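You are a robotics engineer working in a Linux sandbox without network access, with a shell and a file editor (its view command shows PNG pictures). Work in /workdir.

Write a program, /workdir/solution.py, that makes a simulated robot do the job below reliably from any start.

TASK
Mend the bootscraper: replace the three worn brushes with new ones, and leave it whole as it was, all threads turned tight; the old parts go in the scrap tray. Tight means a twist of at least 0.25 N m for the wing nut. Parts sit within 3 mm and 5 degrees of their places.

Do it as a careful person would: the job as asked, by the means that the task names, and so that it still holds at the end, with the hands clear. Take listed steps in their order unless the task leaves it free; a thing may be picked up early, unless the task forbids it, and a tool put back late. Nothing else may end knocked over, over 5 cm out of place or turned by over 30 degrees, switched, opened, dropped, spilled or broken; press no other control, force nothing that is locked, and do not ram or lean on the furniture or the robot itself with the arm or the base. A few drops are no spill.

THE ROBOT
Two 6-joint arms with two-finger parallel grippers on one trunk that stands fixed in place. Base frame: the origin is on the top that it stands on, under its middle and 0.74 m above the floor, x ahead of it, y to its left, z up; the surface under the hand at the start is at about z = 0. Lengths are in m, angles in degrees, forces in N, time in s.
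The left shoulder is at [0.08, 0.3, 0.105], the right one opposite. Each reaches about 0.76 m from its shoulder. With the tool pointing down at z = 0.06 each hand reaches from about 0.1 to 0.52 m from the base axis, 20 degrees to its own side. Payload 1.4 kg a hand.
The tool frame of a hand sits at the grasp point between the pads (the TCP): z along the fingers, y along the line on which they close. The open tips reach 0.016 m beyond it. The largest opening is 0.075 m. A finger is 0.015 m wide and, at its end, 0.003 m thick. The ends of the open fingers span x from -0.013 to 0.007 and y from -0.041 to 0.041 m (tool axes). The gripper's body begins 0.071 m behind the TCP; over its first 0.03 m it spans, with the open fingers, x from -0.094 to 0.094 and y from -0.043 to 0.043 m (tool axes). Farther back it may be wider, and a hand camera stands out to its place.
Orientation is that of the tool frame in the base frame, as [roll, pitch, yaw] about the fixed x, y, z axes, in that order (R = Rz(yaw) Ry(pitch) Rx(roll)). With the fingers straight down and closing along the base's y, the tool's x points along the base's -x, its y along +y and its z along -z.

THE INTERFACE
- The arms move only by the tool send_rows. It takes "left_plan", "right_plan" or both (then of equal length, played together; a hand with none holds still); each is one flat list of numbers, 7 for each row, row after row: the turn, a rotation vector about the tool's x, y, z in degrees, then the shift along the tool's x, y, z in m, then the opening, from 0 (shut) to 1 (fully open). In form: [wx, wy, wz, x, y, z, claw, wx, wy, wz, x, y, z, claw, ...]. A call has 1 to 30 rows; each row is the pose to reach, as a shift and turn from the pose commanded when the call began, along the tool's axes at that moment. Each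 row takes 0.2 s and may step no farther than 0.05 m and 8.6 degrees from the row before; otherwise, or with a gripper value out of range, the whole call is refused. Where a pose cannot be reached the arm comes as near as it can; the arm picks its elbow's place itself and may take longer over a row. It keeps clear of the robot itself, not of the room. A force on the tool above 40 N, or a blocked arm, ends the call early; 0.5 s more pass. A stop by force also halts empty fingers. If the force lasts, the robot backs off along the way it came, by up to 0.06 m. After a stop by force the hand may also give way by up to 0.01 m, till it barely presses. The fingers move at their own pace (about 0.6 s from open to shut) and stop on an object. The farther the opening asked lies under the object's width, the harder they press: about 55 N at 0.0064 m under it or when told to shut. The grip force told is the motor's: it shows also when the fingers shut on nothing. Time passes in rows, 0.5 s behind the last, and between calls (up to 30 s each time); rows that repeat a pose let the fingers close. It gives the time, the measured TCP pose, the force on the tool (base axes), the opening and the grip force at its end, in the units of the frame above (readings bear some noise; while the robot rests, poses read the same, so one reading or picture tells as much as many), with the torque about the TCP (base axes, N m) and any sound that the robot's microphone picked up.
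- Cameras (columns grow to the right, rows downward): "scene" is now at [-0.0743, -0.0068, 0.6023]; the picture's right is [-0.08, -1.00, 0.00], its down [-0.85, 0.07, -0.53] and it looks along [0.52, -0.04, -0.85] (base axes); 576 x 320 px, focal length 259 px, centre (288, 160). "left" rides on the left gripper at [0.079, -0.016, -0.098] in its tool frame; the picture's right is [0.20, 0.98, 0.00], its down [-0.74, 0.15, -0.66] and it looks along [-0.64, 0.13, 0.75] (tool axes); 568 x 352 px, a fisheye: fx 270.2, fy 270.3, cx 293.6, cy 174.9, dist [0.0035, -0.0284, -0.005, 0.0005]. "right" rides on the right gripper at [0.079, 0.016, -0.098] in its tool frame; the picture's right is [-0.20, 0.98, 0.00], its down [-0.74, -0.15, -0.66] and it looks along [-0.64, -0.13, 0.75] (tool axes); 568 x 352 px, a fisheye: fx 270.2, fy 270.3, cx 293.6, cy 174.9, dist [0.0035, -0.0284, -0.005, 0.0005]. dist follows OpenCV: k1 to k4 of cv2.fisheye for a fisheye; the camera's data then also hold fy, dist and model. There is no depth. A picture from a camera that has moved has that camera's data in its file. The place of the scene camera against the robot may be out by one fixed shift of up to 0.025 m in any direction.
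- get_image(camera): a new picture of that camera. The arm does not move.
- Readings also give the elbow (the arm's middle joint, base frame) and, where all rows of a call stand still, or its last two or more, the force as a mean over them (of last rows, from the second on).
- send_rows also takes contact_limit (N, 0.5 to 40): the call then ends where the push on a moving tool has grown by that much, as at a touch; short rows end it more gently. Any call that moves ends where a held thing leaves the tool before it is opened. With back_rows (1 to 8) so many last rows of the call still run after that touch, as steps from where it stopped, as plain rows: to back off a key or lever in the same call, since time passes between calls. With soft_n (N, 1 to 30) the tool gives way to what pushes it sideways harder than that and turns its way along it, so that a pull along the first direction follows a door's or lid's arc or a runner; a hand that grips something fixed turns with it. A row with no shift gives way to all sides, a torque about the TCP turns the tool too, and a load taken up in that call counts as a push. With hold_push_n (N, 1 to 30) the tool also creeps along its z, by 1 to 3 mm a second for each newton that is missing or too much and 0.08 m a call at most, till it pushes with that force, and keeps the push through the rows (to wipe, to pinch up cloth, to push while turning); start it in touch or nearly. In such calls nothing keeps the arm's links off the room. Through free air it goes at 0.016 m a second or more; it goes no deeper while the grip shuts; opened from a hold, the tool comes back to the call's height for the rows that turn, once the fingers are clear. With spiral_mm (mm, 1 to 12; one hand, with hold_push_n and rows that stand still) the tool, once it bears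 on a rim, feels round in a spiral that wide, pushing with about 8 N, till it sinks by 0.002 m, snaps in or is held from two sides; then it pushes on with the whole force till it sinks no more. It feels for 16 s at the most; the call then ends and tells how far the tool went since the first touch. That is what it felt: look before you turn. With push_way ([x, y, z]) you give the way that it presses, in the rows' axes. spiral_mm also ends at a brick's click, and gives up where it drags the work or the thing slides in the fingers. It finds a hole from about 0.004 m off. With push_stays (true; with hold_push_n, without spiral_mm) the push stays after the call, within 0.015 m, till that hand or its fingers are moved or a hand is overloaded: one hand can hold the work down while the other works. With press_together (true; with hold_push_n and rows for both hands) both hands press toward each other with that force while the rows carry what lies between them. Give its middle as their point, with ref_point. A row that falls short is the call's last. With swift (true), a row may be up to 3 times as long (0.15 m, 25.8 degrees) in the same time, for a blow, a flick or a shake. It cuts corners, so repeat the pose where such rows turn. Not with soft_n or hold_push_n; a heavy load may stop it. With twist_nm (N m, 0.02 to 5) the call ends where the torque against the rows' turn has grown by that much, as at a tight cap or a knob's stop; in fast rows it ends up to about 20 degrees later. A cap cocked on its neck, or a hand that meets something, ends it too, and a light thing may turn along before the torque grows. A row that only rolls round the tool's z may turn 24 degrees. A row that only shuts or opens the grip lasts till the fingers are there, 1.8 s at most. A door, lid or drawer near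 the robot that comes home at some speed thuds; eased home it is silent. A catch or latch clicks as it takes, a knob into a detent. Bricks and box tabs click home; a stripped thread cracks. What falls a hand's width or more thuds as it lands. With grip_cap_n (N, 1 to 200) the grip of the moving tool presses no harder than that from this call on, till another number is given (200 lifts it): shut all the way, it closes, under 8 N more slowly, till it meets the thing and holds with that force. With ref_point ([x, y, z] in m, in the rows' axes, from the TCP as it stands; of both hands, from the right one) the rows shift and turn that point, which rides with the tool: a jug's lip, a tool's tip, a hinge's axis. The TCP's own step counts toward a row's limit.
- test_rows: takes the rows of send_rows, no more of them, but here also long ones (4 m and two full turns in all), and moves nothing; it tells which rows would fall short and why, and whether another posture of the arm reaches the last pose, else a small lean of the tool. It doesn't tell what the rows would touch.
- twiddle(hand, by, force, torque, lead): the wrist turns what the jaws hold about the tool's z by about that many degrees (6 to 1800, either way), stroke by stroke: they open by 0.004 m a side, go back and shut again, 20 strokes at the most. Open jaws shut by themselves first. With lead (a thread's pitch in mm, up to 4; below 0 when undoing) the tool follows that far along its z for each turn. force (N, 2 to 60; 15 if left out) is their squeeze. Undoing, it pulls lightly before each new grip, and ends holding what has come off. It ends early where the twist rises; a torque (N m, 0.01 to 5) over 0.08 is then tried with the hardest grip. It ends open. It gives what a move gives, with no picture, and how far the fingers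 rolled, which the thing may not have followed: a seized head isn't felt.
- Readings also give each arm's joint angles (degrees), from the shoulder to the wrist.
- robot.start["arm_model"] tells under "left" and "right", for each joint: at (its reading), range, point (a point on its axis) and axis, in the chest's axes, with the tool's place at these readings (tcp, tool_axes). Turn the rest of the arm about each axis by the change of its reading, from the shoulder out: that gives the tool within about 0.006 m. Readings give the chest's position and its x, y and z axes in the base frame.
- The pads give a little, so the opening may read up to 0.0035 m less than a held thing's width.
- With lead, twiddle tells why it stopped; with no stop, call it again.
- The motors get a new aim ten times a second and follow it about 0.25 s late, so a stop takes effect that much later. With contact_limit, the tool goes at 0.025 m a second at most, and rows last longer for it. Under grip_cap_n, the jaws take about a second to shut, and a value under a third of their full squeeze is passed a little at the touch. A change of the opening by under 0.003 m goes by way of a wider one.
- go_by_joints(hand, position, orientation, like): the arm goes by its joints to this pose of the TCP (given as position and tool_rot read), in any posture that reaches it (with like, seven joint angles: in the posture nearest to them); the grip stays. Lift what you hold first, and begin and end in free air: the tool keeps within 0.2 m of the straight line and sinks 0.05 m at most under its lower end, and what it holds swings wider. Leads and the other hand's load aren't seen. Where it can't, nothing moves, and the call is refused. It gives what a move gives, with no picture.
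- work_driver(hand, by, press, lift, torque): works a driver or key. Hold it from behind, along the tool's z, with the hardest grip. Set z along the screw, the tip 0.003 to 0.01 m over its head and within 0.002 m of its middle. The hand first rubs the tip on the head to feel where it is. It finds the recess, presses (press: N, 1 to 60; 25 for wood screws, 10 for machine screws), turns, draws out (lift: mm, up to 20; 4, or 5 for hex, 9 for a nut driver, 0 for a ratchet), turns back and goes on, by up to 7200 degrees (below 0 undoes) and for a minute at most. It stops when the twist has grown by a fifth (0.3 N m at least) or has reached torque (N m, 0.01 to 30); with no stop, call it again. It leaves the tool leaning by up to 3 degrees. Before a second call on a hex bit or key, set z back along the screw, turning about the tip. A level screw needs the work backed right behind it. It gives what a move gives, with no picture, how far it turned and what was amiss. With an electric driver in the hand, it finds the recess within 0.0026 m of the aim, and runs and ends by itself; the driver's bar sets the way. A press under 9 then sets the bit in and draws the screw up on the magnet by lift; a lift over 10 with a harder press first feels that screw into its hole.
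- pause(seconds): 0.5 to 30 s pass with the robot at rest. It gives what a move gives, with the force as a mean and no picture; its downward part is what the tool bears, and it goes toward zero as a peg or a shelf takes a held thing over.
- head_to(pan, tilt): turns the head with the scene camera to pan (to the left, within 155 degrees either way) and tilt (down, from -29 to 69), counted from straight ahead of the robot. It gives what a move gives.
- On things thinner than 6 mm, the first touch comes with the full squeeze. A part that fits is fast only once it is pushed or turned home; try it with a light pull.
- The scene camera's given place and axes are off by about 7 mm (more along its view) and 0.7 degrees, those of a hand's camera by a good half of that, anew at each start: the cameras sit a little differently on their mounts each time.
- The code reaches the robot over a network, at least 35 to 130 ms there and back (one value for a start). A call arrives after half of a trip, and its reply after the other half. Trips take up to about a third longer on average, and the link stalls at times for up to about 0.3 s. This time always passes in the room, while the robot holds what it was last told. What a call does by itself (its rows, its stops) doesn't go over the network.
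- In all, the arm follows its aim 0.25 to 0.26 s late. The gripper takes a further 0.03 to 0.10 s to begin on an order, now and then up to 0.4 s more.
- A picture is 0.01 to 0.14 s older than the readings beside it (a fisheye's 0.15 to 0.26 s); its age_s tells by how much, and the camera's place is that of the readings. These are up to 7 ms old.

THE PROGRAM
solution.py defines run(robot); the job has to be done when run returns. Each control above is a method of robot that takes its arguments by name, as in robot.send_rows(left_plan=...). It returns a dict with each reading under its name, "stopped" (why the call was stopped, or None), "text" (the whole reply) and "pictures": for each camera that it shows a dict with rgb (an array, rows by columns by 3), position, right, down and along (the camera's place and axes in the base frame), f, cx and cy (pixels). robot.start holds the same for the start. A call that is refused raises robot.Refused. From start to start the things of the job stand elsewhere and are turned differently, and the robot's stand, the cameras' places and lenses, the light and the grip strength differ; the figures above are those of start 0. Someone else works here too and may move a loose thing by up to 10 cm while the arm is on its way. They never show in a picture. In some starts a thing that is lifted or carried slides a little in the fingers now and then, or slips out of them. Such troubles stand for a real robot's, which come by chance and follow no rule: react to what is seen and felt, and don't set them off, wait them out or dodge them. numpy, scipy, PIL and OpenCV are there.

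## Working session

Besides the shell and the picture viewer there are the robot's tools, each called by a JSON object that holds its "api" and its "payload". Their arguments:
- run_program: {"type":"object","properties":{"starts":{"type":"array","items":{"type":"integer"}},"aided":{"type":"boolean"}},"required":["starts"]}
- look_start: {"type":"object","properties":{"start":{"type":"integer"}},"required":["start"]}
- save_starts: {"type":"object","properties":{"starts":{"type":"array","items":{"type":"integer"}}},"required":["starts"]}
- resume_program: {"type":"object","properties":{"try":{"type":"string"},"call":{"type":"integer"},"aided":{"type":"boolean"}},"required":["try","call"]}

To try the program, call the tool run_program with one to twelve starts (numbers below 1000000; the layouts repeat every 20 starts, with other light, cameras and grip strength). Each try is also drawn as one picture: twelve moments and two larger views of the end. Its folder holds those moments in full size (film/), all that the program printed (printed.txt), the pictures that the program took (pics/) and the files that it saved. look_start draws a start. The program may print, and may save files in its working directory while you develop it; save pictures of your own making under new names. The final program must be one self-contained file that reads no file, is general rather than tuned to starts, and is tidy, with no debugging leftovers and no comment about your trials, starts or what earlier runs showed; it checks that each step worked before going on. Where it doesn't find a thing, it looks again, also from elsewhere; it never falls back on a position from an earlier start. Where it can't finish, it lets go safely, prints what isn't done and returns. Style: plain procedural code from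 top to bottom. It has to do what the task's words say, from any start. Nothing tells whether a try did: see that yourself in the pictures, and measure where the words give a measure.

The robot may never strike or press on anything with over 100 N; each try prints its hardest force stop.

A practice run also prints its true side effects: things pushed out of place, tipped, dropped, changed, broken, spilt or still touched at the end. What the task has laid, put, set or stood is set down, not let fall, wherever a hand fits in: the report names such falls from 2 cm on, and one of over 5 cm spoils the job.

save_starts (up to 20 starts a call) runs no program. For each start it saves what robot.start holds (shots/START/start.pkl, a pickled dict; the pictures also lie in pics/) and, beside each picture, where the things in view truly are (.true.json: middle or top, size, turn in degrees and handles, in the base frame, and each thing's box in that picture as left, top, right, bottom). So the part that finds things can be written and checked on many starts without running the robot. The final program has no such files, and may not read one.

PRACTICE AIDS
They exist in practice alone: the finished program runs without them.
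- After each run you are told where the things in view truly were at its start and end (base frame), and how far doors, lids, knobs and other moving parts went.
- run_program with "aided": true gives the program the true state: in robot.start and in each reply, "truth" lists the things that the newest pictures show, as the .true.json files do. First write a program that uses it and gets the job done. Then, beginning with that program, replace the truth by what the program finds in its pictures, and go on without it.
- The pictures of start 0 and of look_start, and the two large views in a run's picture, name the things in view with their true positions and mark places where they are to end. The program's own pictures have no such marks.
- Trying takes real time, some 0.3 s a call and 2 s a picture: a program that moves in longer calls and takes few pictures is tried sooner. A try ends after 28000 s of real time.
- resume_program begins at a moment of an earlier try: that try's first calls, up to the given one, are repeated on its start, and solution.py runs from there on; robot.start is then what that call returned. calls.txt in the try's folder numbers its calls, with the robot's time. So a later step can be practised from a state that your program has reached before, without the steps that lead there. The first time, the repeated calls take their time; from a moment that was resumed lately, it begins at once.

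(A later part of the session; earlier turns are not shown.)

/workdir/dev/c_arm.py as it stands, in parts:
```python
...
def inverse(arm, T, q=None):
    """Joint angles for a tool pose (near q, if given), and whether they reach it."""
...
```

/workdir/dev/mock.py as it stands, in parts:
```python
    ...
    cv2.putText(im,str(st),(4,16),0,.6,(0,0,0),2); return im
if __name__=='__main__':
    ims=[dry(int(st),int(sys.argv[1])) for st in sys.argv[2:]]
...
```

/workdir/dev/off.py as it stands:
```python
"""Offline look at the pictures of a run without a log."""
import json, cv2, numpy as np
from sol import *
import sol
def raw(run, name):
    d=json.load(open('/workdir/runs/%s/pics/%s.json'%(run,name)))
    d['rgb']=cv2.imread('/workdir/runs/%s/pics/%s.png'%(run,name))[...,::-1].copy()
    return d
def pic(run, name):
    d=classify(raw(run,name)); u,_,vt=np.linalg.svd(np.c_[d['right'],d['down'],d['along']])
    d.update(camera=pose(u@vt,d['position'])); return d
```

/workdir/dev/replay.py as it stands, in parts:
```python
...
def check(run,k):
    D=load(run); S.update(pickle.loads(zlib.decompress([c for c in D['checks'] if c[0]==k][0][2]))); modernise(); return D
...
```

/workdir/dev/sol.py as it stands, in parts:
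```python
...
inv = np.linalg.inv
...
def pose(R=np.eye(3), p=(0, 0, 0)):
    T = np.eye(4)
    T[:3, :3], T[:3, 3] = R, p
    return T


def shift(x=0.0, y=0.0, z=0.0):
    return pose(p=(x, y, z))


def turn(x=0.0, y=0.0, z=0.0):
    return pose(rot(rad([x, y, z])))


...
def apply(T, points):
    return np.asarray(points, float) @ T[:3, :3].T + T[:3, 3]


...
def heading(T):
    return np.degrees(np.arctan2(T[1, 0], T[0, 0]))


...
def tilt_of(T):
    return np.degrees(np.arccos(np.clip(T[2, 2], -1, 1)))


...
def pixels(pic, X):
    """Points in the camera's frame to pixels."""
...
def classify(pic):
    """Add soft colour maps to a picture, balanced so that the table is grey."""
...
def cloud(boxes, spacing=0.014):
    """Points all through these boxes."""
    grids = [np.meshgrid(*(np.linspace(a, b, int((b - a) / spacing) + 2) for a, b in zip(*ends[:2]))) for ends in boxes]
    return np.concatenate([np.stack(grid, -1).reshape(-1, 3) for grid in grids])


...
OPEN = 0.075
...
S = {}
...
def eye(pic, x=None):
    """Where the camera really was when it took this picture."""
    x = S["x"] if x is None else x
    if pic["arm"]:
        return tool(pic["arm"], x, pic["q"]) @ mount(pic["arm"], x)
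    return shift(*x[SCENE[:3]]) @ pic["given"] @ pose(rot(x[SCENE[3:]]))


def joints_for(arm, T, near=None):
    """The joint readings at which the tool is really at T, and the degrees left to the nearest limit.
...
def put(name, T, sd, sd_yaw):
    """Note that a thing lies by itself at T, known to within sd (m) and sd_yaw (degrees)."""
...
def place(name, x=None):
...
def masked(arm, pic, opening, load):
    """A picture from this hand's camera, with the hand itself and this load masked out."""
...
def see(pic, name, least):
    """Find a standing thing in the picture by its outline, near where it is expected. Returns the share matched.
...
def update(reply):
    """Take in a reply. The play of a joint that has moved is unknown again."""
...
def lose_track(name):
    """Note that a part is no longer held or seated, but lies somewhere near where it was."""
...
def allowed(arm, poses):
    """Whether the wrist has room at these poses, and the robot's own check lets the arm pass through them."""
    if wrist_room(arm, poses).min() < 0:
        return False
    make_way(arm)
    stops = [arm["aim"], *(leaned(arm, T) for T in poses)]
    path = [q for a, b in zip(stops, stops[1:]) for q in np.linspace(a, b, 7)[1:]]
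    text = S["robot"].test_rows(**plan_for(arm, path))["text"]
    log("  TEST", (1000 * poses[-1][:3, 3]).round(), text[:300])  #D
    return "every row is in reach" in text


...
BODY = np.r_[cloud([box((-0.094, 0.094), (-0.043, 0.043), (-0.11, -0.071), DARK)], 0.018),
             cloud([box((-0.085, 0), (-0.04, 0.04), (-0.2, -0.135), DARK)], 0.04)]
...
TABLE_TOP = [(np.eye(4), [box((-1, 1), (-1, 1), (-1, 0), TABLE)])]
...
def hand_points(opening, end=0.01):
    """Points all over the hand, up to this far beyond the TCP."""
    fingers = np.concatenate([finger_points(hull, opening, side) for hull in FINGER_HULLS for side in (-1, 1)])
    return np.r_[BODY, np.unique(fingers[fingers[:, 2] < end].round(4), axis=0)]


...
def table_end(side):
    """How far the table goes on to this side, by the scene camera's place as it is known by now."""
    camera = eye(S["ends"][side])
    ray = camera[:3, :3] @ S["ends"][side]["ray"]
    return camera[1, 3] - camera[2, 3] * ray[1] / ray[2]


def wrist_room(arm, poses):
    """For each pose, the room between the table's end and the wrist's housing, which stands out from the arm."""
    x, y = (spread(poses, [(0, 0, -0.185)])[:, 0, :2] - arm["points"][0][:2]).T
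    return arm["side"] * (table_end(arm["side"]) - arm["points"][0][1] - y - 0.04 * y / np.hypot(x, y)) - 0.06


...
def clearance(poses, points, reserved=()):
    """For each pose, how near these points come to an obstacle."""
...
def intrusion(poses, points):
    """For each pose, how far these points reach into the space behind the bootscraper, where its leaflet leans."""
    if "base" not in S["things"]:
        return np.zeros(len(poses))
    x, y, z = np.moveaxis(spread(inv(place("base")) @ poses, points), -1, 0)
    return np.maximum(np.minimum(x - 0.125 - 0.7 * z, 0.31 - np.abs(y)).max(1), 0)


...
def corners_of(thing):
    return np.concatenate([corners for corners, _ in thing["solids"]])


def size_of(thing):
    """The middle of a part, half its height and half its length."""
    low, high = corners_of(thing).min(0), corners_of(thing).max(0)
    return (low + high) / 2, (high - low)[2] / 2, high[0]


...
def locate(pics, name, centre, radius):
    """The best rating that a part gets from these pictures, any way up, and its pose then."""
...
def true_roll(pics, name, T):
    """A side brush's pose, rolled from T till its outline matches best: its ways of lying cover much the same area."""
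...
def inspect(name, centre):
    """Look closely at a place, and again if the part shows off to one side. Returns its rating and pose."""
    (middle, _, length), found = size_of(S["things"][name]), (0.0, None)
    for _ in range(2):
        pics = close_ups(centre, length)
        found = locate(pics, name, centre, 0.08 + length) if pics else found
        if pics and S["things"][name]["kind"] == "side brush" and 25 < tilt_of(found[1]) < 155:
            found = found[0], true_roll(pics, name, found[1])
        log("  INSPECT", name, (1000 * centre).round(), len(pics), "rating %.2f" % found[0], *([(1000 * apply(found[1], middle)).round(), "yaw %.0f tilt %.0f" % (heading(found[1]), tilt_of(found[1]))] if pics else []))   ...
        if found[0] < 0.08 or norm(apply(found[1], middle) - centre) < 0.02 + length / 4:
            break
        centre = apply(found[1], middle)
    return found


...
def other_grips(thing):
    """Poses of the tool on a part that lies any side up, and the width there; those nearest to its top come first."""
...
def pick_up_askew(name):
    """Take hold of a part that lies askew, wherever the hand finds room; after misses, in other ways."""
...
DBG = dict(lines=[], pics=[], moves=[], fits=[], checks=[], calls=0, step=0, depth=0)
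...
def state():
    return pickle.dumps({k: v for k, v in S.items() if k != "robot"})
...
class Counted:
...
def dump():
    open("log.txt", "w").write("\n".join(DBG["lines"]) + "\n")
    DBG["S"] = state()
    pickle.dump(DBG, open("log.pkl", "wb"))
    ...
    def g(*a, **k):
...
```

```bash
cd /workdir/dev; (cd old/v14; cat a_geom.py b_vision.py c_parts.py c_arm.py d_track.py e_move.py f_find.py f_search.py g_handle.py h_job.py) > ../solution.py; printf 'MAX_TROUBLES=12\nMAX_TIME=1500\n' >> ../solution.py; cat z_debug.py >> ../solution.py; cd ..; python3 -c "import solution"
```

```text
(no output)
```

{"api": "run_program", "payload": {"starts": [182,173,180], "aided": true}}

```text
start 182: the program ran to its end; ended at 1018 s after 668 calls; force stops 0; side effects: none; picture: runs/027_start182/film.png
truly, at the start (base frame, m): green sole brush middle [0.251, 0.257, 0.019], turned -167.0 degrees; green sole brush middle [0.418, 0.327, 0.019], turned -93.0 degrees; green sole brush middle [0.485, 0.283, 0.019], turned -89.0 degrees; black side brush middle [0.385, 0.078, 0.054], turned 90.0 degrees; black side brush middle [0.385, -0.093, 0.054], turned -90.0 degrees; wing nut middle [0.385, 0.094, 0.097], turned -90.0 degrees; wing nut middle [0.385, -0.109, 0.097], turned -90.0 degrees; worn brush middle [0.323, -0.008, 0.027], turned -90.0 degrees; worn brush middle [0.385, -0.008, 0.027], turned -90.0 degrees; worn brush middle [0.447, -0.008, 0.027], turned -90.0 degrees; scrap top [0.395, -0.308, 0.004], turned -90.0 degrees; scrap tray middle [0.395, -0.308, 0.018], turned -90.0 degrees; bootscraper base middle [0.385, -0.008, 0.05], turned -90.0 degrees; leaflet middle [0.631, -0.003, 0.133], turned -93.0 degrees
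truly, at the end (base frame, m): green sole brush middle [0.447, -0.007, 0.027], turned 90.0 degrees; green sole brush middle [0.385, -0.008, 0.027], turned -90.0 degrees; green sole brush middle [0.324, -0.008, 0.027], turned -90.0 degrees; black side brush middle [0.385, 0.078, 0.054], turned 90.0 degrees; black side brush middle [0.386, -0.094, 0.054], turned -90.0 degrees; wing nut middle [0.385, 0.094, 0.097], turned -50.0 degrees; wing nut middle [0.385, -0.11, 0.097], turned -165.0 degrees; worn brush middle [0.395, -0.366, 0.023], turned -180.0 degrees; worn brush middle [0.395, -0.307, 0.023], turned 180.0 degrees; worn brush middle [0.4, -0.246, 0.023], turned 180.0 degrees; scrap top [0.395, -0.308, 0.004], turned -90.0 degrees; scrap tray middle [0.395, -0.308, 0.018], turned -90.0 degrees; table tennis ball middle [0.115, -0.788, 0.028], turned 90.0 degrees; drinks bottle middle [0.38, -0.798, 0.077], turned -90.0 degrees; kit caddy middle [0.28, -0.842, 0.023], turned -90.0 degrees; table tennis ball middle [0.115, -0.858, 0.028], turned 90.0 degrees
Done: the new brushes are in, both wing nuts are tight, and the worn brushes are in the tray.

start 173: the program ran to its end; ended at 1116 s after 705 calls; force stops 0; side effects: none; picture: runs/027_start173/film.png
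truly, at the start (base frame, m): green sole brush middle [0.146, 0.113, 0.019], turned -61.0 degrees; green sole brush middle [0.42, 0.172, 0.019], turned 80.0 degrees; green sole brush middle [0.644, 0.198, 0.019], turned -62.0 degrees; black side brush middle [0.385, -0.022, 0.054], turned 90.0 degrees; black side brush middle [0.385, -0.193, 0.054], turned -90.0 degrees; wing nut middle [0.385, -0.006, 0.097], turned -90.0 degrees; wing nut middle [0.385, -0.209, 0.097], turned -90.0 degrees; worn brush middle [0.323, -0.108, 0.027], turned -90.0 degrees; worn brush middle [0.385, -0.108, 0.027], turned -90.0 degrees; worn brush middle [0.447, -0.108, 0.027], turned -90.0 degrees; scrap top [0.395, -0.408, 0.004], turned -90.0 degrees; scrap tray middle [0.395, -0.408, 0.018], turned -90.0 degrees; bootscraper base middle [0.385, -0.108, 0.05], turned -90.0 degrees; leaflet middle [0.64, -0.129, 0.133], turned -91.0 degrees
truly, at the end (base frame, m): green sole brush middle [0.447, -0.108, 0.027], turned -90.0 degrees; green sole brush middle [0.384, -0.107, 0.027], turned 90.0 degrees; green sole brush middle [0.322, -0.107, 0.027], turned -90.0 degrees; black side brush middle [0.384, -0.021, 0.054], turned 90.0 degrees; black side brush middle [0.384, -0.193, 0.054], turned -91.0 degrees; wing nut middle [0.385, -0.006, 0.097], turned -152.0 degrees; wing nut middle [0.385, -0.21, 0.097], turned 180.0 degrees; worn brush middle [0.394, -0.465, 0.023], turned -179.0 degrees; worn brush middle [0.394, -0.403, 0.023], turned -180.0 degrees; worn brush middle [0.396, -0.343, 0.023], turned 180.0 degrees; scrap top [0.395, -0.405, 0.004], turned -90.0 degrees; scrap tray middle [0.395, -0.405, 0.018], turned -90.0 degrees; bootscraper base middle [0.385, -0.108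, 0.05], turned -90.0 degrees
Done: the new brushes are in, both wing nuts are tight, and the worn brushes are in the tray.

start 180: the program ran to its end; ended at 1012 s after 665 calls; force stops 0; side effects: none; picture: runs/027_start180/film.png
truly, at the start (base frame, m): green sole brush middle [0.144, 0.125, 0.019], turned -178.0 degrees; green sole brush middle [0.315, 0.211, 0.019], turned -88.0 degrees; green sole brush middle [0.505, 0.229, 0.019], turned 151.0 degrees; black side brush middle [0.385, -0.022, 0.054], turned 90.0 degrees; black side brush middle [0.385, -0.193, 0.054], turned -90.0 degrees; wing nut middle [0.385, -0.006, 0.097], turned -90.0 degrees; wing nut middle [0.385, -0.209, 0.097], turned -90.0 degrees; worn brush middle [0.323, -0.108, 0.027], turned -90.0 degrees; worn brush middle [0.385, -0.108, 0.027], turned -90.0 degrees; worn brush middle [0.447, -0.108, 0.027], turned -90.0 degrees; scrap top [0.395, -0.408, 0.004], turned -90.0 degrees; scrap tray middle [0.395, -0.408, 0.018], turned -90.0 degrees; bootscraper base middle [0.385, -0.108, 0.05], turned -90.0 degrees; leaflet middle [0.639, -0.107, 0.133], turned -90.0 degrees
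truly, at the end (base frame, m): green sole brush middle [0.447, -0.107, 0.027], turned 90.0 degrees; green sole brush middle [0.385, -0.107, 0.027], turned -90.0 degrees; green sole brush middle [0.323, -0.108, 0.027], turned 90.0 degrees; black side brush middle [0.385, -0.022, 0.054], turned 90.0 degrees; black side brush middle [0.386, -0.194, 0.054], turned -90.0 degrees; wing nut middle [0.385, -0.006, 0.097], turned -151.0 degrees; wing nut middle [0.385, -0.21, 0.097], turned 179.0 degrees; worn brush middle [0.397, -0.469, 0.023], turned 180.0 degrees; worn brush middle [0.396, -0.407, 0.023], turned -180.0 degrees; worn brush middle [0.397, -0.345, 0.023], turned 180.0 degrees; scrap top [0.395, -0.409, 0.004], turned -90.0 degrees; scrap tray middle [0.395, -0.409, 0.018], turned -90.0 degrees; bootscraper base middle [0.385, -0.108, 0.05], turned -90.0 degrees
Done: the new brushes are in, both wing nuts are tight, and the worn brushes are in the tray.
```

```bash
cd /workdir; cp dev/old/v13/fin_run026.py solution.py; for s in 182 173 180; do echo == $s; cat runs/027_start$s/printed.txt; done; grep -n "STEP\|TROUBLE\|PARK\|MOVED\|GRIP\|short" runs/027_start182/log.txt | cut -c1-140 | head -70
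```

```text
== 182
Done: the new brushes are in, both wing nuts are tight, and the worn brushes are in the tray.
== 173
Done: the new brushes are in, both wing nuts are tight, and the worn brushes are in the tray.
== 180
Done: the new brushes are in, both wing nuts are tight, and the worn brushes are in the tray.
3:STEP 1 call 0 survey () cpu 0
59:STEP 2 call 19 take_off_nut ('right',) cpu 7
173:  PARK right wing nut [ 200. -180.] room 0.02
180:  short -0.7
188:STEP 3 call 96 bring ('right side brush',) cpu 12
190:GRIP right side brush right [ 0.004 -0.016  0.046] lean 15 0
214:  PARK right side brush [ 240. -480.] room 0.02
223:  short -0.6
231:STEP 4 call 117 take_off_nut ('left',) cpu 16
348:  PARK left wing nut [220. 440.] room 0.02
355:  short -1.8
363:STEP 5 call 195 bring ('left side brush',) cpu 20
365:GRIP left side brush left [-0.004 -0.016  0.046] lean 15 0
389:  PARK left side brush [300. 440.] room 0.02
398:  short -0.7
406:STEP 6 call 216 bring ('worn brush 1', 'tray') cpu 25
410:GRIP worn brush 1 right [-0.003  0.     0.02 ] lean 10 0
451:  short -0.4
459:STEP 7 call 239 bring ('worn brush 2', 'tray') cpu 27
461:GRIP worn brush 2 right [-0.003  0.     0.02 ] lean 10 0
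503:  short -1.7
511:STEP 8 call 262 bring ('worn brush 3', 'tray') cpu 30
513:GRIP worn brush 3 right [-0.038  0.     0.02 ] lean 10 0
555:  short -1.9
563:STEP 9 call 284 bring ('new brush 1', 'base') cpu 32
567:GRIP new brush 1 left [-0.003  0.     0.02 ] lean 10 0
594:  PARK new brush 1 [180.   0.] room 0.02
603:  short -0.0
614:GRIP new brush 1 right [ 0.038 -0.     0.02 ] lean 10 0
658:  short -0.6
671:STEP 10 call 330 bring ('new brush 2', 'base') cpu 39
675:GRIP new brush 2 left [-0.023  0.     0.02 ] lean 10 0
729:  short 0.2
741:STEP 11 call 357 bring ('new brush 3', 'base') cpu 44
743:GRIP new brush 3 left [-0.003  0.     0.02 ] lean 10 0
788:  short -0.0
800:STEP 12 call 382 bring ('left side brush', 'base') cpu 48
802:GRIP left side brush left [-0.004 -0.016  0.046] lean 15 0
855:  short 0.8
867:STEP 13 call 410 bring ('right side brush', 'base') cpu 52
871:GRIP right side brush right [ 0.004 -0.016  0.046] lean 15 0
948:  short 0.2
960:STEP 14 call 448 put_on_nut ('right',) cpu 56
962:GRIP right wing nut right [-0.003  0.     0.02 ] lean 10 0
1011:  short -0.4
1149:STEP 15 call 562 put_on_nut ('left',) cpu 62
1153:GRIP left wing nut left [-0.003  0.     0.02 ] lean 10 0
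1210:  short -1.1
```

```bash
cd /workdir/dev; cat > t_182.py <<'EOF'
from replay import *
import off
def repic(D,run,name,load=None):
    """a picture of a run without log, in the state S of another try of the same start"""
    d=off.raw(run,name); arm=S['arms'][name.split('_')[1]]
    e=[e for e in D['pics'] if e['arm']==arm['name']][3]; p=e['pic']
    def cam(p):
        u,_,vt=np.linalg.svd(np.c_[p['right'],p['down'],p['along']]); return pose(u@vt,p['position'])
    St=pickle.loads(zlib.decompress(e['S'])); a=St['arms'][arm['name']]
    M=inv(a['read'])@cam(p); T=cam(d)@inv(M)
    q,ok=inverse(arm,T,arm['motors']); assert ok
    arm.update(q=q+(a['q']-a['motors']),read=T,motors=q,aim=q,sent=T,gap=.075)
    return masked(arm,classify(d),.075,load)
if __name__=='__main__':
    a=off.raw('026_start182','000_left'); b=off.raw('027_start182','000_left'); print(a['position'],b['position'],np.abs(a['rgb']*1.-b['rgb']).mean())
    D=check('027_start182',10)
    for n in '623_left','657_left','404_left':
        pic=repic(D,'026_start182',n)
    pic=repic(D,'026_start182','953_left'); DBG['lines']=[]; print(see(pic,'base',2),DBG['lines'])
    for n in S['things']: print(n,S['things'][n]['host'],place(n)[:3,3],'%.0f'%heading(place(n)))
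EOF
python3 t_182.py; grep -n "def take_readings" -A16 c_arm.py
```

```text
[0.3192, 0.2784, 0.2131] [0.3192, 0.2784, 0.2131] 0.0
0.921875 ['  see base', '   fit 0.92 surprise 1.5 [-1.3 -2.   0.1] [-0.  -0.   0.2]']
base None [ 0.382 -0.009  0.   ] 0
tray None [ 0.392 -0.307  0.   ] 0
new brush 1 base [ 0.444 -0.008  0.008] -90
new brush 2 None [0.415 0.326 0.   ] -92
new brush 3 None [0.486 0.282 0.   ] -91
worn brush 1 tray [ 0.392 -0.369  0.004] 0
worn brush 2 tray [ 0.392 -0.307  0.004] 0
worn brush 3 tray [ 0.392 -0.245  0.004] 0
left side brush None [0.292 0.436 0.   ] 90
left wing nut None [0.215 0.436 0.   ] 90
right side brush None [ 0.24 -0.48  0.  ] 180
right wing nut None [ 0.196 -0.183  0.   ] 135
72:def take_readings(arm, reply):
73-    name = arm["name"]
74-    arm["told"] = [[float(v) for v in reply[name + key]] for key in ("_position", "_tool_rot", "_joint angles")]
75-    arm["read"] = pose_from(*arm["told"][:2])
76-    motors = inverse(arm, arm["read"], np.array(arm["told"][2])[JOINTS])[0]
77-    arm.update(motors=motors, slack=np.clip(arm["slack"] + arm["motors"] - motors, -BACKLASH, BACKLASH))
78-    arm["q"] = motors + arm["slack"] + sag(arm, motors)
79-    arm["gap"] = reply[name + "_finger_gap"]
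80-    arm["squeeze"] = reply[name + "_gripper_force"]
81-    arm["force"] = np.array(reply[name + "_ft_force"])
82-    arm["moment"] = np.array(reply[name + "_moment"])
83-
```

```bash
cd /workdir/dev; cat > t_182b.py <<'EOF'
from t_182 import *
D=check('027_start182',10)
class Rb:
    def test_rows(s,**k): return dict(text='every row is in reach')
S['robot']=Rb(); sol.make_way=lambda a:None; sol.travel=lambda *a:None
name='left side brush'; th=S['things'][name]
def close(arm,name,G,*a): print('   grip',(1000*G[:3,3]).round(),[l for l in DBG['lines'] if l.startswith('GRIP')]); raise KeyboardInterrupt
sol.close_on=close; sol.bring=lambda n:print('   hemmed',n)
put('new brush 2',shift(.421,.323)@turn(z=-99),.002,2)
ims=[]
for names in (567,571,575),(579,583,587),(609,613,617),(941,945,949):
    lose_track(name); pics=[repic(D,'026_start182','%d_left'%n) for n in names]
    c=np.array([.38,.42,.03]); r,T=locate(pics,name,c,.08+.088); T2=true_roll(pics,name,T) if 25<tilt_of(T)<155 else T
    mid=size_of(th)[0]
    for P in T,T2: print(names,'rating %.2f'%r,(1000*apply(P,mid)).round(),'yaw %.0f tilt %.0f'%(heading(P),tilt_of(P)),'y-axis',P[:3,1],'low %.0f'%(1000*apply(P,corners_of(th))[:,2].min()))
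    put(name,T2,.002,2); th.update(lost=False,askew=True,misses=3); DBG['lines']=[]
    try: pick_up_askew(name)
    except (KeyboardInterrupt,Trouble,Missing) as e: print('  ',repr(e))
    im=pics[2]['rgb'][...,::-1].copy()
    for P,col in (T,(0,0,255)),(T2,(0,255,255)):
        for b in th['boxes']:
            for u,v in pixels(pics[2],apply(inv(eye(pics[2]))@P,cloud([b],9))): cv2.circle(im,(int(u),int(v)),2,col,-1)
    ims.append(im[::-1,::-1])
cv2.imwrite('/workdir/pics/m1.png',np.vstack([np.hstack(ims[:2]),np.hstack(ims[2:])]))
EOF
python3 t_182b.py
```

```text
(567, 571, 575) rating 0.73 [372. 425.  28.] yaw -103 tilt 86 y-axis [ 0.07  -0.011  0.997] low -1
(567, 571, 575) rating 0.73 [380. 423.  26.] yaw -104 tilt 130 y-axis [-0.621  0.167  0.766] low -16
   grip [30. 12. 32.] ['GRIP askew left side brush left tool tilt 28 on part 90 opening 75 rise 0 -15']
   KeyboardInterrupt()
(579, 583, 587) rating 0.82 [379. 425.  25.] yaw 79 tilt 51 y-axis [-0.622  0.129  0.772] low -2
(579, 583, 587) rating 0.82 [379. 424.  23.] yaw 77 tilt 54 y-axis [-0.571  0.146  0.808] low -5
   grip [-27.  12.  32.] ['GRIP askew left side brush left tool tilt 21 on part 90 opening 75 rise 0 -15']
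   KeyboardInterrupt()
(609, 613, 617) rating 0.82 [380. 425.  26.] yaw 79 tilt 50 y-axis [-0.632  0.136  0.763] low -2
(609, 613, 617) rating 0.82 [379. 424.  24.] yaw 77 tilt 53 y-axis [-0.587  0.154  0.795] low -5
   grip [-27.  12.  32.] ['GRIP askew left side brush left tool tilt 22 on part 90 opening 75 rise 0 -15']
   KeyboardInterrupt()
(941, 945, 949) rating 0.82 [380. 424.  25.] yaw 78 tilt 50 y-axis [-0.629  0.137  0.765] low -2
(941, 945, 949) rating 0.82 [380. 424.  24.] yaw 77 tilt 53 y-axis [-0.588  0.155  0.794] low -4
   grip [-27.  12.  32.] ['GRIP askew left side brush left tool tilt 22 on part 90 opening 75 rise 0 -15']
   KeyboardInterrupt()
```

View /workdir/pics/m1.png

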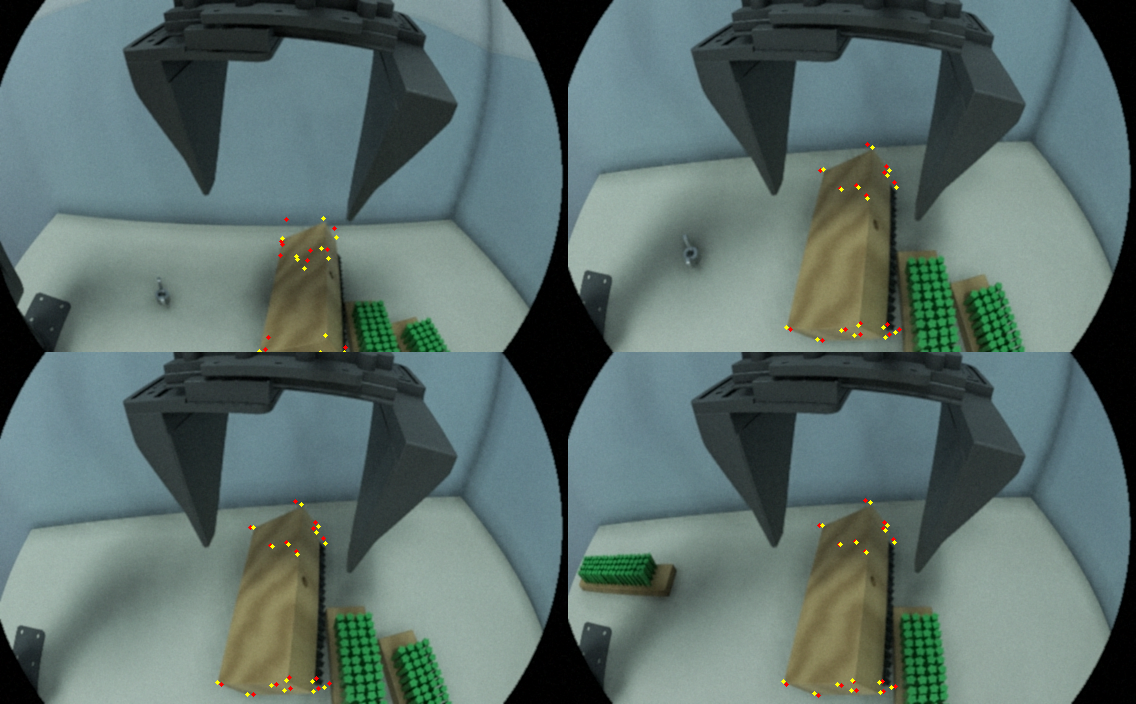

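```bash
cd /workdir/dev; cat > t_182c.py <<'EOF'
from t_182 import *
D=check('027_start182',10)
class Rb:
    def test_rows(s,**k): return dict(text='every row is in reach')
S['robot']=Rb(); sol.make_way=lambda a:None; sol.travel=lambda *a:None
name='left side brush'; th=S['things'][name]
put('new brush 2',shift(.421,.323)@turn(z=-99),.002,2)
lose_track(name); pics=[repic(D,'026_start182','%d_left'%n) for n in (941,945,949)]
r,T=locate(pics,name,np.array([.38,.42,.03]),.168); T=true_roll(pics,name,T)
put(name,T,.002,2); th.update(lost=False,askew=True,misses=0); arm=S['arms']['left']
pickle.dump(state(),open('/tmp/s182.pkl','wb'))
print('ends',table_end(1),'offsets',S['x'][arm['index']][:6])
for tilt in (0,15,-15,30,-30):
  for G,width in other_grips(th):
    poses = [shift(z=rise) @ T @ G @ turn(x=tilt) for rise in np.arange(0, 0.009, 0.001)]
    if poses[0][2,2]>-.5: continue
    opening=min(width+.024,OPEN)
    c=[clearance(poses, hand_points(opening, 0.02), TABLE_TOP),clearance(poses, hand_points(opening, 0), TABLE_TOP),clearance(poses, BODY, TABLE_TOP)]
    free=(c[0]>-.001)&(c[1]>.003)&(c[2]>.012); g=poses[free.argmax()]
    P=[shift(z=0.04) @ g @ shift(z=-0.04), g @ shift(z=-0.04), g, shift(z=0.04) @ g]
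    e=[joints_for(arm,p)[1] for p in P]; q=joints_for(arm,g)[0]
    if abs(q[5])<130 and abs(G[2,2])<.5 and tilt in (0,-15,15): print(tilt,(1000*G[:3,3]).round(),'w%.0f'%(1000*width),'z',g[:3,2].round(2),'clr',[round(1000*v[0]) for v in c],free.any(),'intr %.3f'%intrusion([g],BODY)[0],'marg',np.round(e),'q',q.round(),'wr %.3f'%wrist_room(arm,P).min())
EOF
python3 t_182c.py | cut -c1-220
```

```text
ends 0.5837588756224807 offsets [-0.247  1.004 -0.01   1.503 -2.144  0.354]
0 [-1. 12. 32.] w64 z [ 0.59 -0.16 -0.79] clr [5, 5, 36] True intr 0.000 marg [15. 16. 17. 16.] q [-42.   3. 130.  23.  62.  41.] wr 0.034
0 [ 1. 12. 32.] w64 z [ 0.59 -0.16 -0.79] clr [5, 5, 39] True intr 0.000 marg [-13. -13.  -8.  -8.] q [ -29.  -14.  145.   18.   68. -126.] wr 0.032
0 [25. 12. 32.] w64 z [ 0.59 -0.16 -0.79] clr [5, 5, 10] False intr 0.000 marg [14. 15. 16. 15.] q [-44.   8. 124.  25.  61.  38.] wr 0.007
0 [-25.  12.  32.] w64 z [ 0.59 -0.16 -0.79] clr [5, 5, 55] True intr 0.000 marg [-7. -7. -3. -3.] q [ -23.  -18.  148.   17.   70. -121.] wr 0.060
0 [-27.  12.  32.] w64 z [ 0.59 -0.16 -0.79] clr [5, 5, 55] True intr 0.000 marg [16. 17. 17. 16.] q [-38.  -2. 135.  21.  63.  44.] wr 0.062
0 [-4. 12. 32.] w64 z [ 0.63  0.1  -0.77] clr [5, 5, 45] True intr 0.000 marg [17. 18. 19. 17.] q [-36.  -9. 142.  10.  76.  51.] wr 0.098
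0 [23. 12. 32.] w64 z [ 0.63  0.1  -0.77] clr [5, 5, 41] True intr 0.000 marg [16. 18. 18. 17.] q [-40.  -4. 137.  10.  74.  48.] wr 0.070
0 [-30.  12.  32.] w64 z [ 0.63  0.1  -0.77] clr [5, 5, 49] True intr 0.000 marg [18. 19. 19. 18.] q [-32. -14. 146.  10.  78.  54.] wr 0.127
0 [-6. 12. 32.] w64 z [ 0.63  0.35 -0.7 ] clr [5, 5, 23] True intr 0.000 marg [19. 20. 20. 19.] q [-27. -18. 151.  -1.  94.  59.] wr 0.155
0 [20. 12. 32.] w64 z [ 0.63  0.35 -0.7 ] clr [5, 5, 14] True intr 0.000 marg [18. 20. 20. 19.] q [-32. -13. 148.  -3.  90.  55.] wr 0.125
0 [-33.  12.  32.] w64 z [ 0.63  0.35 -0.7 ] clr [5, 5, 32] True intr 0.000 marg [19. 20. 21. 19.] q [-21. -22. 154.   1.  98.  63.] wr 0.186
0 [ 3. 13. 32.] w64 z [ 0.47 -0.48 -0.74] clr [-23, -23, -23] False intr 0.000 marg [11. 12. 13. 12.] q [-45.  21. 110.  47.  50.  24.] wr -0.046
0 [-3. 13. 32.] w64 z [ 0.63  0.19 -0.75] clr [5, 5, 35] True intr 0.000 marg [7. 7. 7. 7.] q [ -13.  -18.  155.    0.   94. -111.] wr 0.115
0 [29. 13. 32.] w64 z [ 0.47 -0.48 -0.74] clr [-49, -49, -49] False intr 0.000 marg [10. 11. 12. 11.] q [-47.  26. 103.  52.  51.  21.] wr -0.072
0 [-29.  13.  32.] w64 z [ 0.63  0.19 -0.75] clr [5, 5, 41] True intr 0.000 marg [14. 14. 13. 13.] q [  -6.  -22.  157.    2.   99. -105.] wr 0.145
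0 [-24.  13.  32.] w64 z [ 0.47 -0.48 -0.74] clr [2, 2, 2] False intr 0.000 marg [13. 14. 14. 14.] q [-43.  16. 117.  43.  50.  27.] wr -0.019
0 [24. 13. 32.] w64 z [ 0.63  0.19 -0.75] clr [5, 5, 35] True intr 0.000 marg [2. 2. 2. 2.] q [ -20.  -15.  153.   -1.   90. -116.] wr 0.086
15 [-1. 12. 32.] w64 z [ 0.77 -0.2  -0.61] clr [0, 6, 30] True intr 0.000 marg [17. 18. 18. 17.] q [-47.   2. 140.   4.  49.  42.] wr 0.021
15 [ 1. 12. 32.] w64 z [ 0.37 -0.1  -0.92] clr [0, 6, 43] True intr 0.000 marg [-9. -9. -7. -7.] q [ -23.   -6.  132.   35.   79. -125.] wr 0.048
15 [25. 12. 32.] w64 z [ 0.77 -0.2  -0.61] clr [0, 4, 4] False intr 0.000 marg [16. 17. 17. 17.] q [-50.   7. 134.   8.  47.  39.] wr -0.006
15 [-25.  12.  32.] w64 z [ 0.37 -0.1  -0.92] clr [0, 6, 57] True intr 0.000 marg [-4. -4. -2. -1.] q [ -18.  -10.  135.   34.   80. -120.] wr 0.076
15 [-27.  12.  32.] w64 z [ 0.77 -0.2  -0.61] clr [0, 6, 39] True intr 0.000 marg [18. 19. 19. 18.] q [-44.  -3. 146.   2.  50.  46.] wr 0.048
15 [27. 12. 32.] w64 z [ 0.37 -0.1  -0.92] clr [0, 6, 17] True intr 0.000 marg [-13. -13. -11. -11.] q [ -27.   -2.  128.   36.   77. -129.] wr 0.020
15 [-4. 12. 32.] w64 z [ 0.81  0.05 -0.59] clr [0, 6, 31] True intr 0.000 marg [19. 20. 20. 19.] q [-42.  -9. 153. -12.  62.  51.] wr 0.084
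15 [23. 12. 32.] w64 z [ 0.81  0.05 -0.59] clr [0, 6, 31] True intr 0.000 marg [19. 20. 20. 19.] q [-46.  -4. 148. -11.  60.  48.] wr 0.056
15 [-30.  12.  32.] w64 z [ 0.81  0.05 -0.59] clr [0, 6, 36] True intr 0.000 marg [20. 18. 18. 20.] q [-38. -15. 157. -12.  65.  54.] wr 0.113
15 [-6. 12. 32.] w64 z [ 0.8   0.29 -0.52] clr [0, 6, 14] True intr 0.000 marg [18. 10. 12. 18.] q [-34. -18. 163. -25.  81.  56.] wr 0.140
15 [20. 12. 32.] w64 z [ 0.8   0.29 -0.52] clr [0, 6, 10] False intr 0.000 marg [21. 14. 16. 21.] q [-38. -12. 159. -27.  77.  53.] wr 0.110
15 [-33.  12.  32.] w64 z [ 0.8   0.29 -0.52] clr [0, 6, 14] True intr 0.000 marg [16.  8.  9. 16.] q [-28. -24. 166. -23.  86.  59.] wr 0.171
15 [ 3. 13. 32.] w64 z [ 0.66 -0.51 -0.56] clr [-24, -24, -24] False intr 0.000 marg [13. 14. 15. 14.] q [-50.  21. 119.  35.  37.  24.] wr -0.055
15 [-3. 13. 32.] w64 z [ 0.41  0.23 -0.88] clr [0, 6, 27] True intr 0.000 marg [13. 13. 12. 12.] q [  -9.  -10.  141.   21.  101. -106.] wr 0.126
15 [29. 13. 32.] w64 z [ 0.66 -0.51 -0.56] clr [-49, -49, -49] False intr 0.000 marg [12. 13. 14. 13.] q [-52.  26. 111.  40.  37.  21.] wr -0.082
15 [-29.  13.  32.] w64 z [ 0.41  0.23 -0.88] clr [0, 6, 33] True intr 0.000 marg [17. 18. 17. 17.] q [  -3.  -12.  142.   23.  104. -101.] wr 0.155
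15 [-24.  13.  32.] w64 z [ 0.66 -0.51 -0.56] clr [0, 2, 2] False intr 0.000 marg [14. 15. 16. 15.] q [-47.  16. 126.  29.  37.  28.] wr -0.029
15 [24. 13. 32.] w64 z [ 0.41  0.23 -0.88] clr [0, 6, 27] True intr 0.000 marg [7. 7. 6. 6.] q [ -15.   -7.  139.   20.   99. -112.] wr 0.097
-15 [-1. 12. 32.] w64 z [ 0.37 -0.1  -0.92] clr [0, 6, 44] True intr 0.000 marg [13. 14. 15. 14.] q [-36.   7. 118.  38.  75.  42.] wr 0.050
-15 [ 1. 12. 32.] w64 z [ 0.77 -0.2  -0.61] clr [0, 6, 36] True intr 0.000 marg [-14. -14.  -7.  -7.] q [ -35.  -16.  157.   -3.   56. -125.] wr 0.019
-15 [25. 12. 32.] w64 z [ 0.37 -0.1  -0.92] clr [0, 6, 19] True intr 0.000 marg [12. 13. 14. 13.] q [-39.  12. 113.  40.  74.  39.] wr 0.023
-15 [-25.  12.  32.] w64 z [ 0.77 -0.2  -0.61] clr [0, 6, 40] True intr 0.000 marg [-9. -9. -1. -1.] q [ -29.  -22.  161.   -4.   59. -119.] wr 0.046
-15 [-27.  12.  32.] w64 z [ 0.37 -0.1  -0.92] clr [0, 6, 57] True intr 0.000 marg [13. 15. 16. 14.] q [-32.   3. 123.  37.  76.  46.] wr 0.078
-15 [27. 12. 32.] w64 z [ 0.77 -0.2  -0.61] clr [0, 6, 10] False intr 0.000 marg [-19. -19. -11. -11.] q [ -39.  -10.  152.   -1.   53. -129.] wr -0.008
-15 [-4. 12. 32.] w64 z [ 0.41  0.14 -0.9 ] clr [0, 6, 31] True intr 0.000 marg [15. 16. 17. 15.] q [-30.  -3. 129.  27.  88.  54.] wr 0.110
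-15 [23. 12. 32.] w64 z [ 0.41  0.14 -0.9 ] clr [0, 6, 31] True intr 0.000 marg [14. 15. 16. 15.] q [-34.   1. 125.  28.  86.  50.] wr 0.081
-15 [-30.  12.  32.] w64 z [ 0.41  0.14 -0.9 ] clr [0, 6, 36] True intr 0.000 marg [15. 17. 17. 16.] q [-26.  -7. 133.  28.  90.  58.] wr 0.139
-15 [-6. 12. 32.] w64 z [ 0.4   0.38 -0.83] clr [0, 6, 16] True intr 0.000 marg [16. 17. 18. 17.] q [-22. -10. 137.  19. 104.  64.] wr 0.164
-15 [20. 12. 32.] w64 z [ 0.4   0.38 -0.83] clr [0, 6, 10] True intr 0.000 marg [16. 17. 17. 16.] q [-27.  -7. 134.  18. 102.  60.] wr 0.135
-15 [-33.  12.  32.] w64 z [ 0.4   0.38 -0.83] clr [0, 6, 28] True intr 0.000 marg [16. 18. 18. 17.] q [-16. -14. 140.  21. 107.  69.] wr 0.194
-15 [ 3. 13. 32.] w64 z [ 0.26 -0.42 -0.87] clr [-16, -16, -16] False intr 0.000 marg [ 9. 11. 12. 11.] q [-40.  24. 100.  58.  64.  26.] wr -0.028
-15 [-3. 13. 32.] w64 z [ 0.81  0.14 -0.57] clr [0, 6, 27] True intr 0.000 marg [3. 3. 4. 4.] q [ -18.  -19.  169.  -26.   85. -114.] wr 0.101
-15 [29. 13. 32.] w64 z [ 0.26 -0.42 -0.87] clr [-41, -41, -41] False intr 0.000 marg [ 8.  9. 11. 10.] q [-42.  29.  93.  62.  64.  23.] wr -0.055
-15 [-29.  13.  32.] w64 z [ 0.81  0.14 -0.57] clr [0, 6, 30] True intr 0.000 marg [9. 4. 4. 9.] q [ -10.  -24.  171.  -24.   91. -109.] wr 0.130
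-15 [-24.  13.  32.] w64 z [ 0.26 -0.42 -0.87] clr [0, 6, 10] False intr 0.000 marg [11. 12. 13. 12.] q [-37.  20. 107.  55.  64.  29.] wr -0.001
-15 [24. 13. 32.] w64 z [ 0.81  0.14 -0.57] clr [0, 6, 27] True intr 0.000 marg [-2. -2.  0.  0.] q [ -25.  -14.  165.  -27.   79. -118.] wr 0.072
```

```bash
cd /workdir/dev; cat > t_182d.py <<'EOF'
from t_182 import *
D=check('027_start182',10)
name='new brush 2'; th=S['things'][name]; ims=[]
for names in (440,444,449),(474,478,482),(507,511,515):
    lose_track(name); pics=[repic(D,'026_start182','%d_left'%n) for n in names]
    r,T=locate(pics,name,np.array([.42,.32,.02]),.08+.092); mid=size_of(th)[0]
    print(names,'rating %.2f'%r,(1000*apply(T,mid)).round(),'yaw %.0f tilt %.0f'%(heading(T),tilt_of(T)),'low %.0f'%(1000*apply(T,corners_of(th))[:,2].min()))
    for p in pics:
        im=p['rgb'][...,::-1].copy()
        for b in th['boxes']:
            for u,v in pixels(p,apply(inv(eye(p))@T,cloud([b],9))): cv2.circle(im,(int(u),int(v)),2,(0,0,255),-1)
        ims.append(cv2.resize(im[::-1,::-1],None,fx=.85,fy=.85))
cv2.imwrite('/workdir/pics/m1.png',np.vstack([np.hstack(ims[i:i+3]) for i in (0,3,6)]))
EOF
python3 t_182d.py
```

```text
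(440, 444, 449) rating 0.77 [371. 408.  57.] yaw -83 tilt 152 low 7
(474, 478, 482) rating 1.15 [345. 414.  53.] yaw -88 tilt 171 low 30
(507, 511, 515) rating 0.85 [336. 424.  42.] yaw 97 tilt 175 low 18
```

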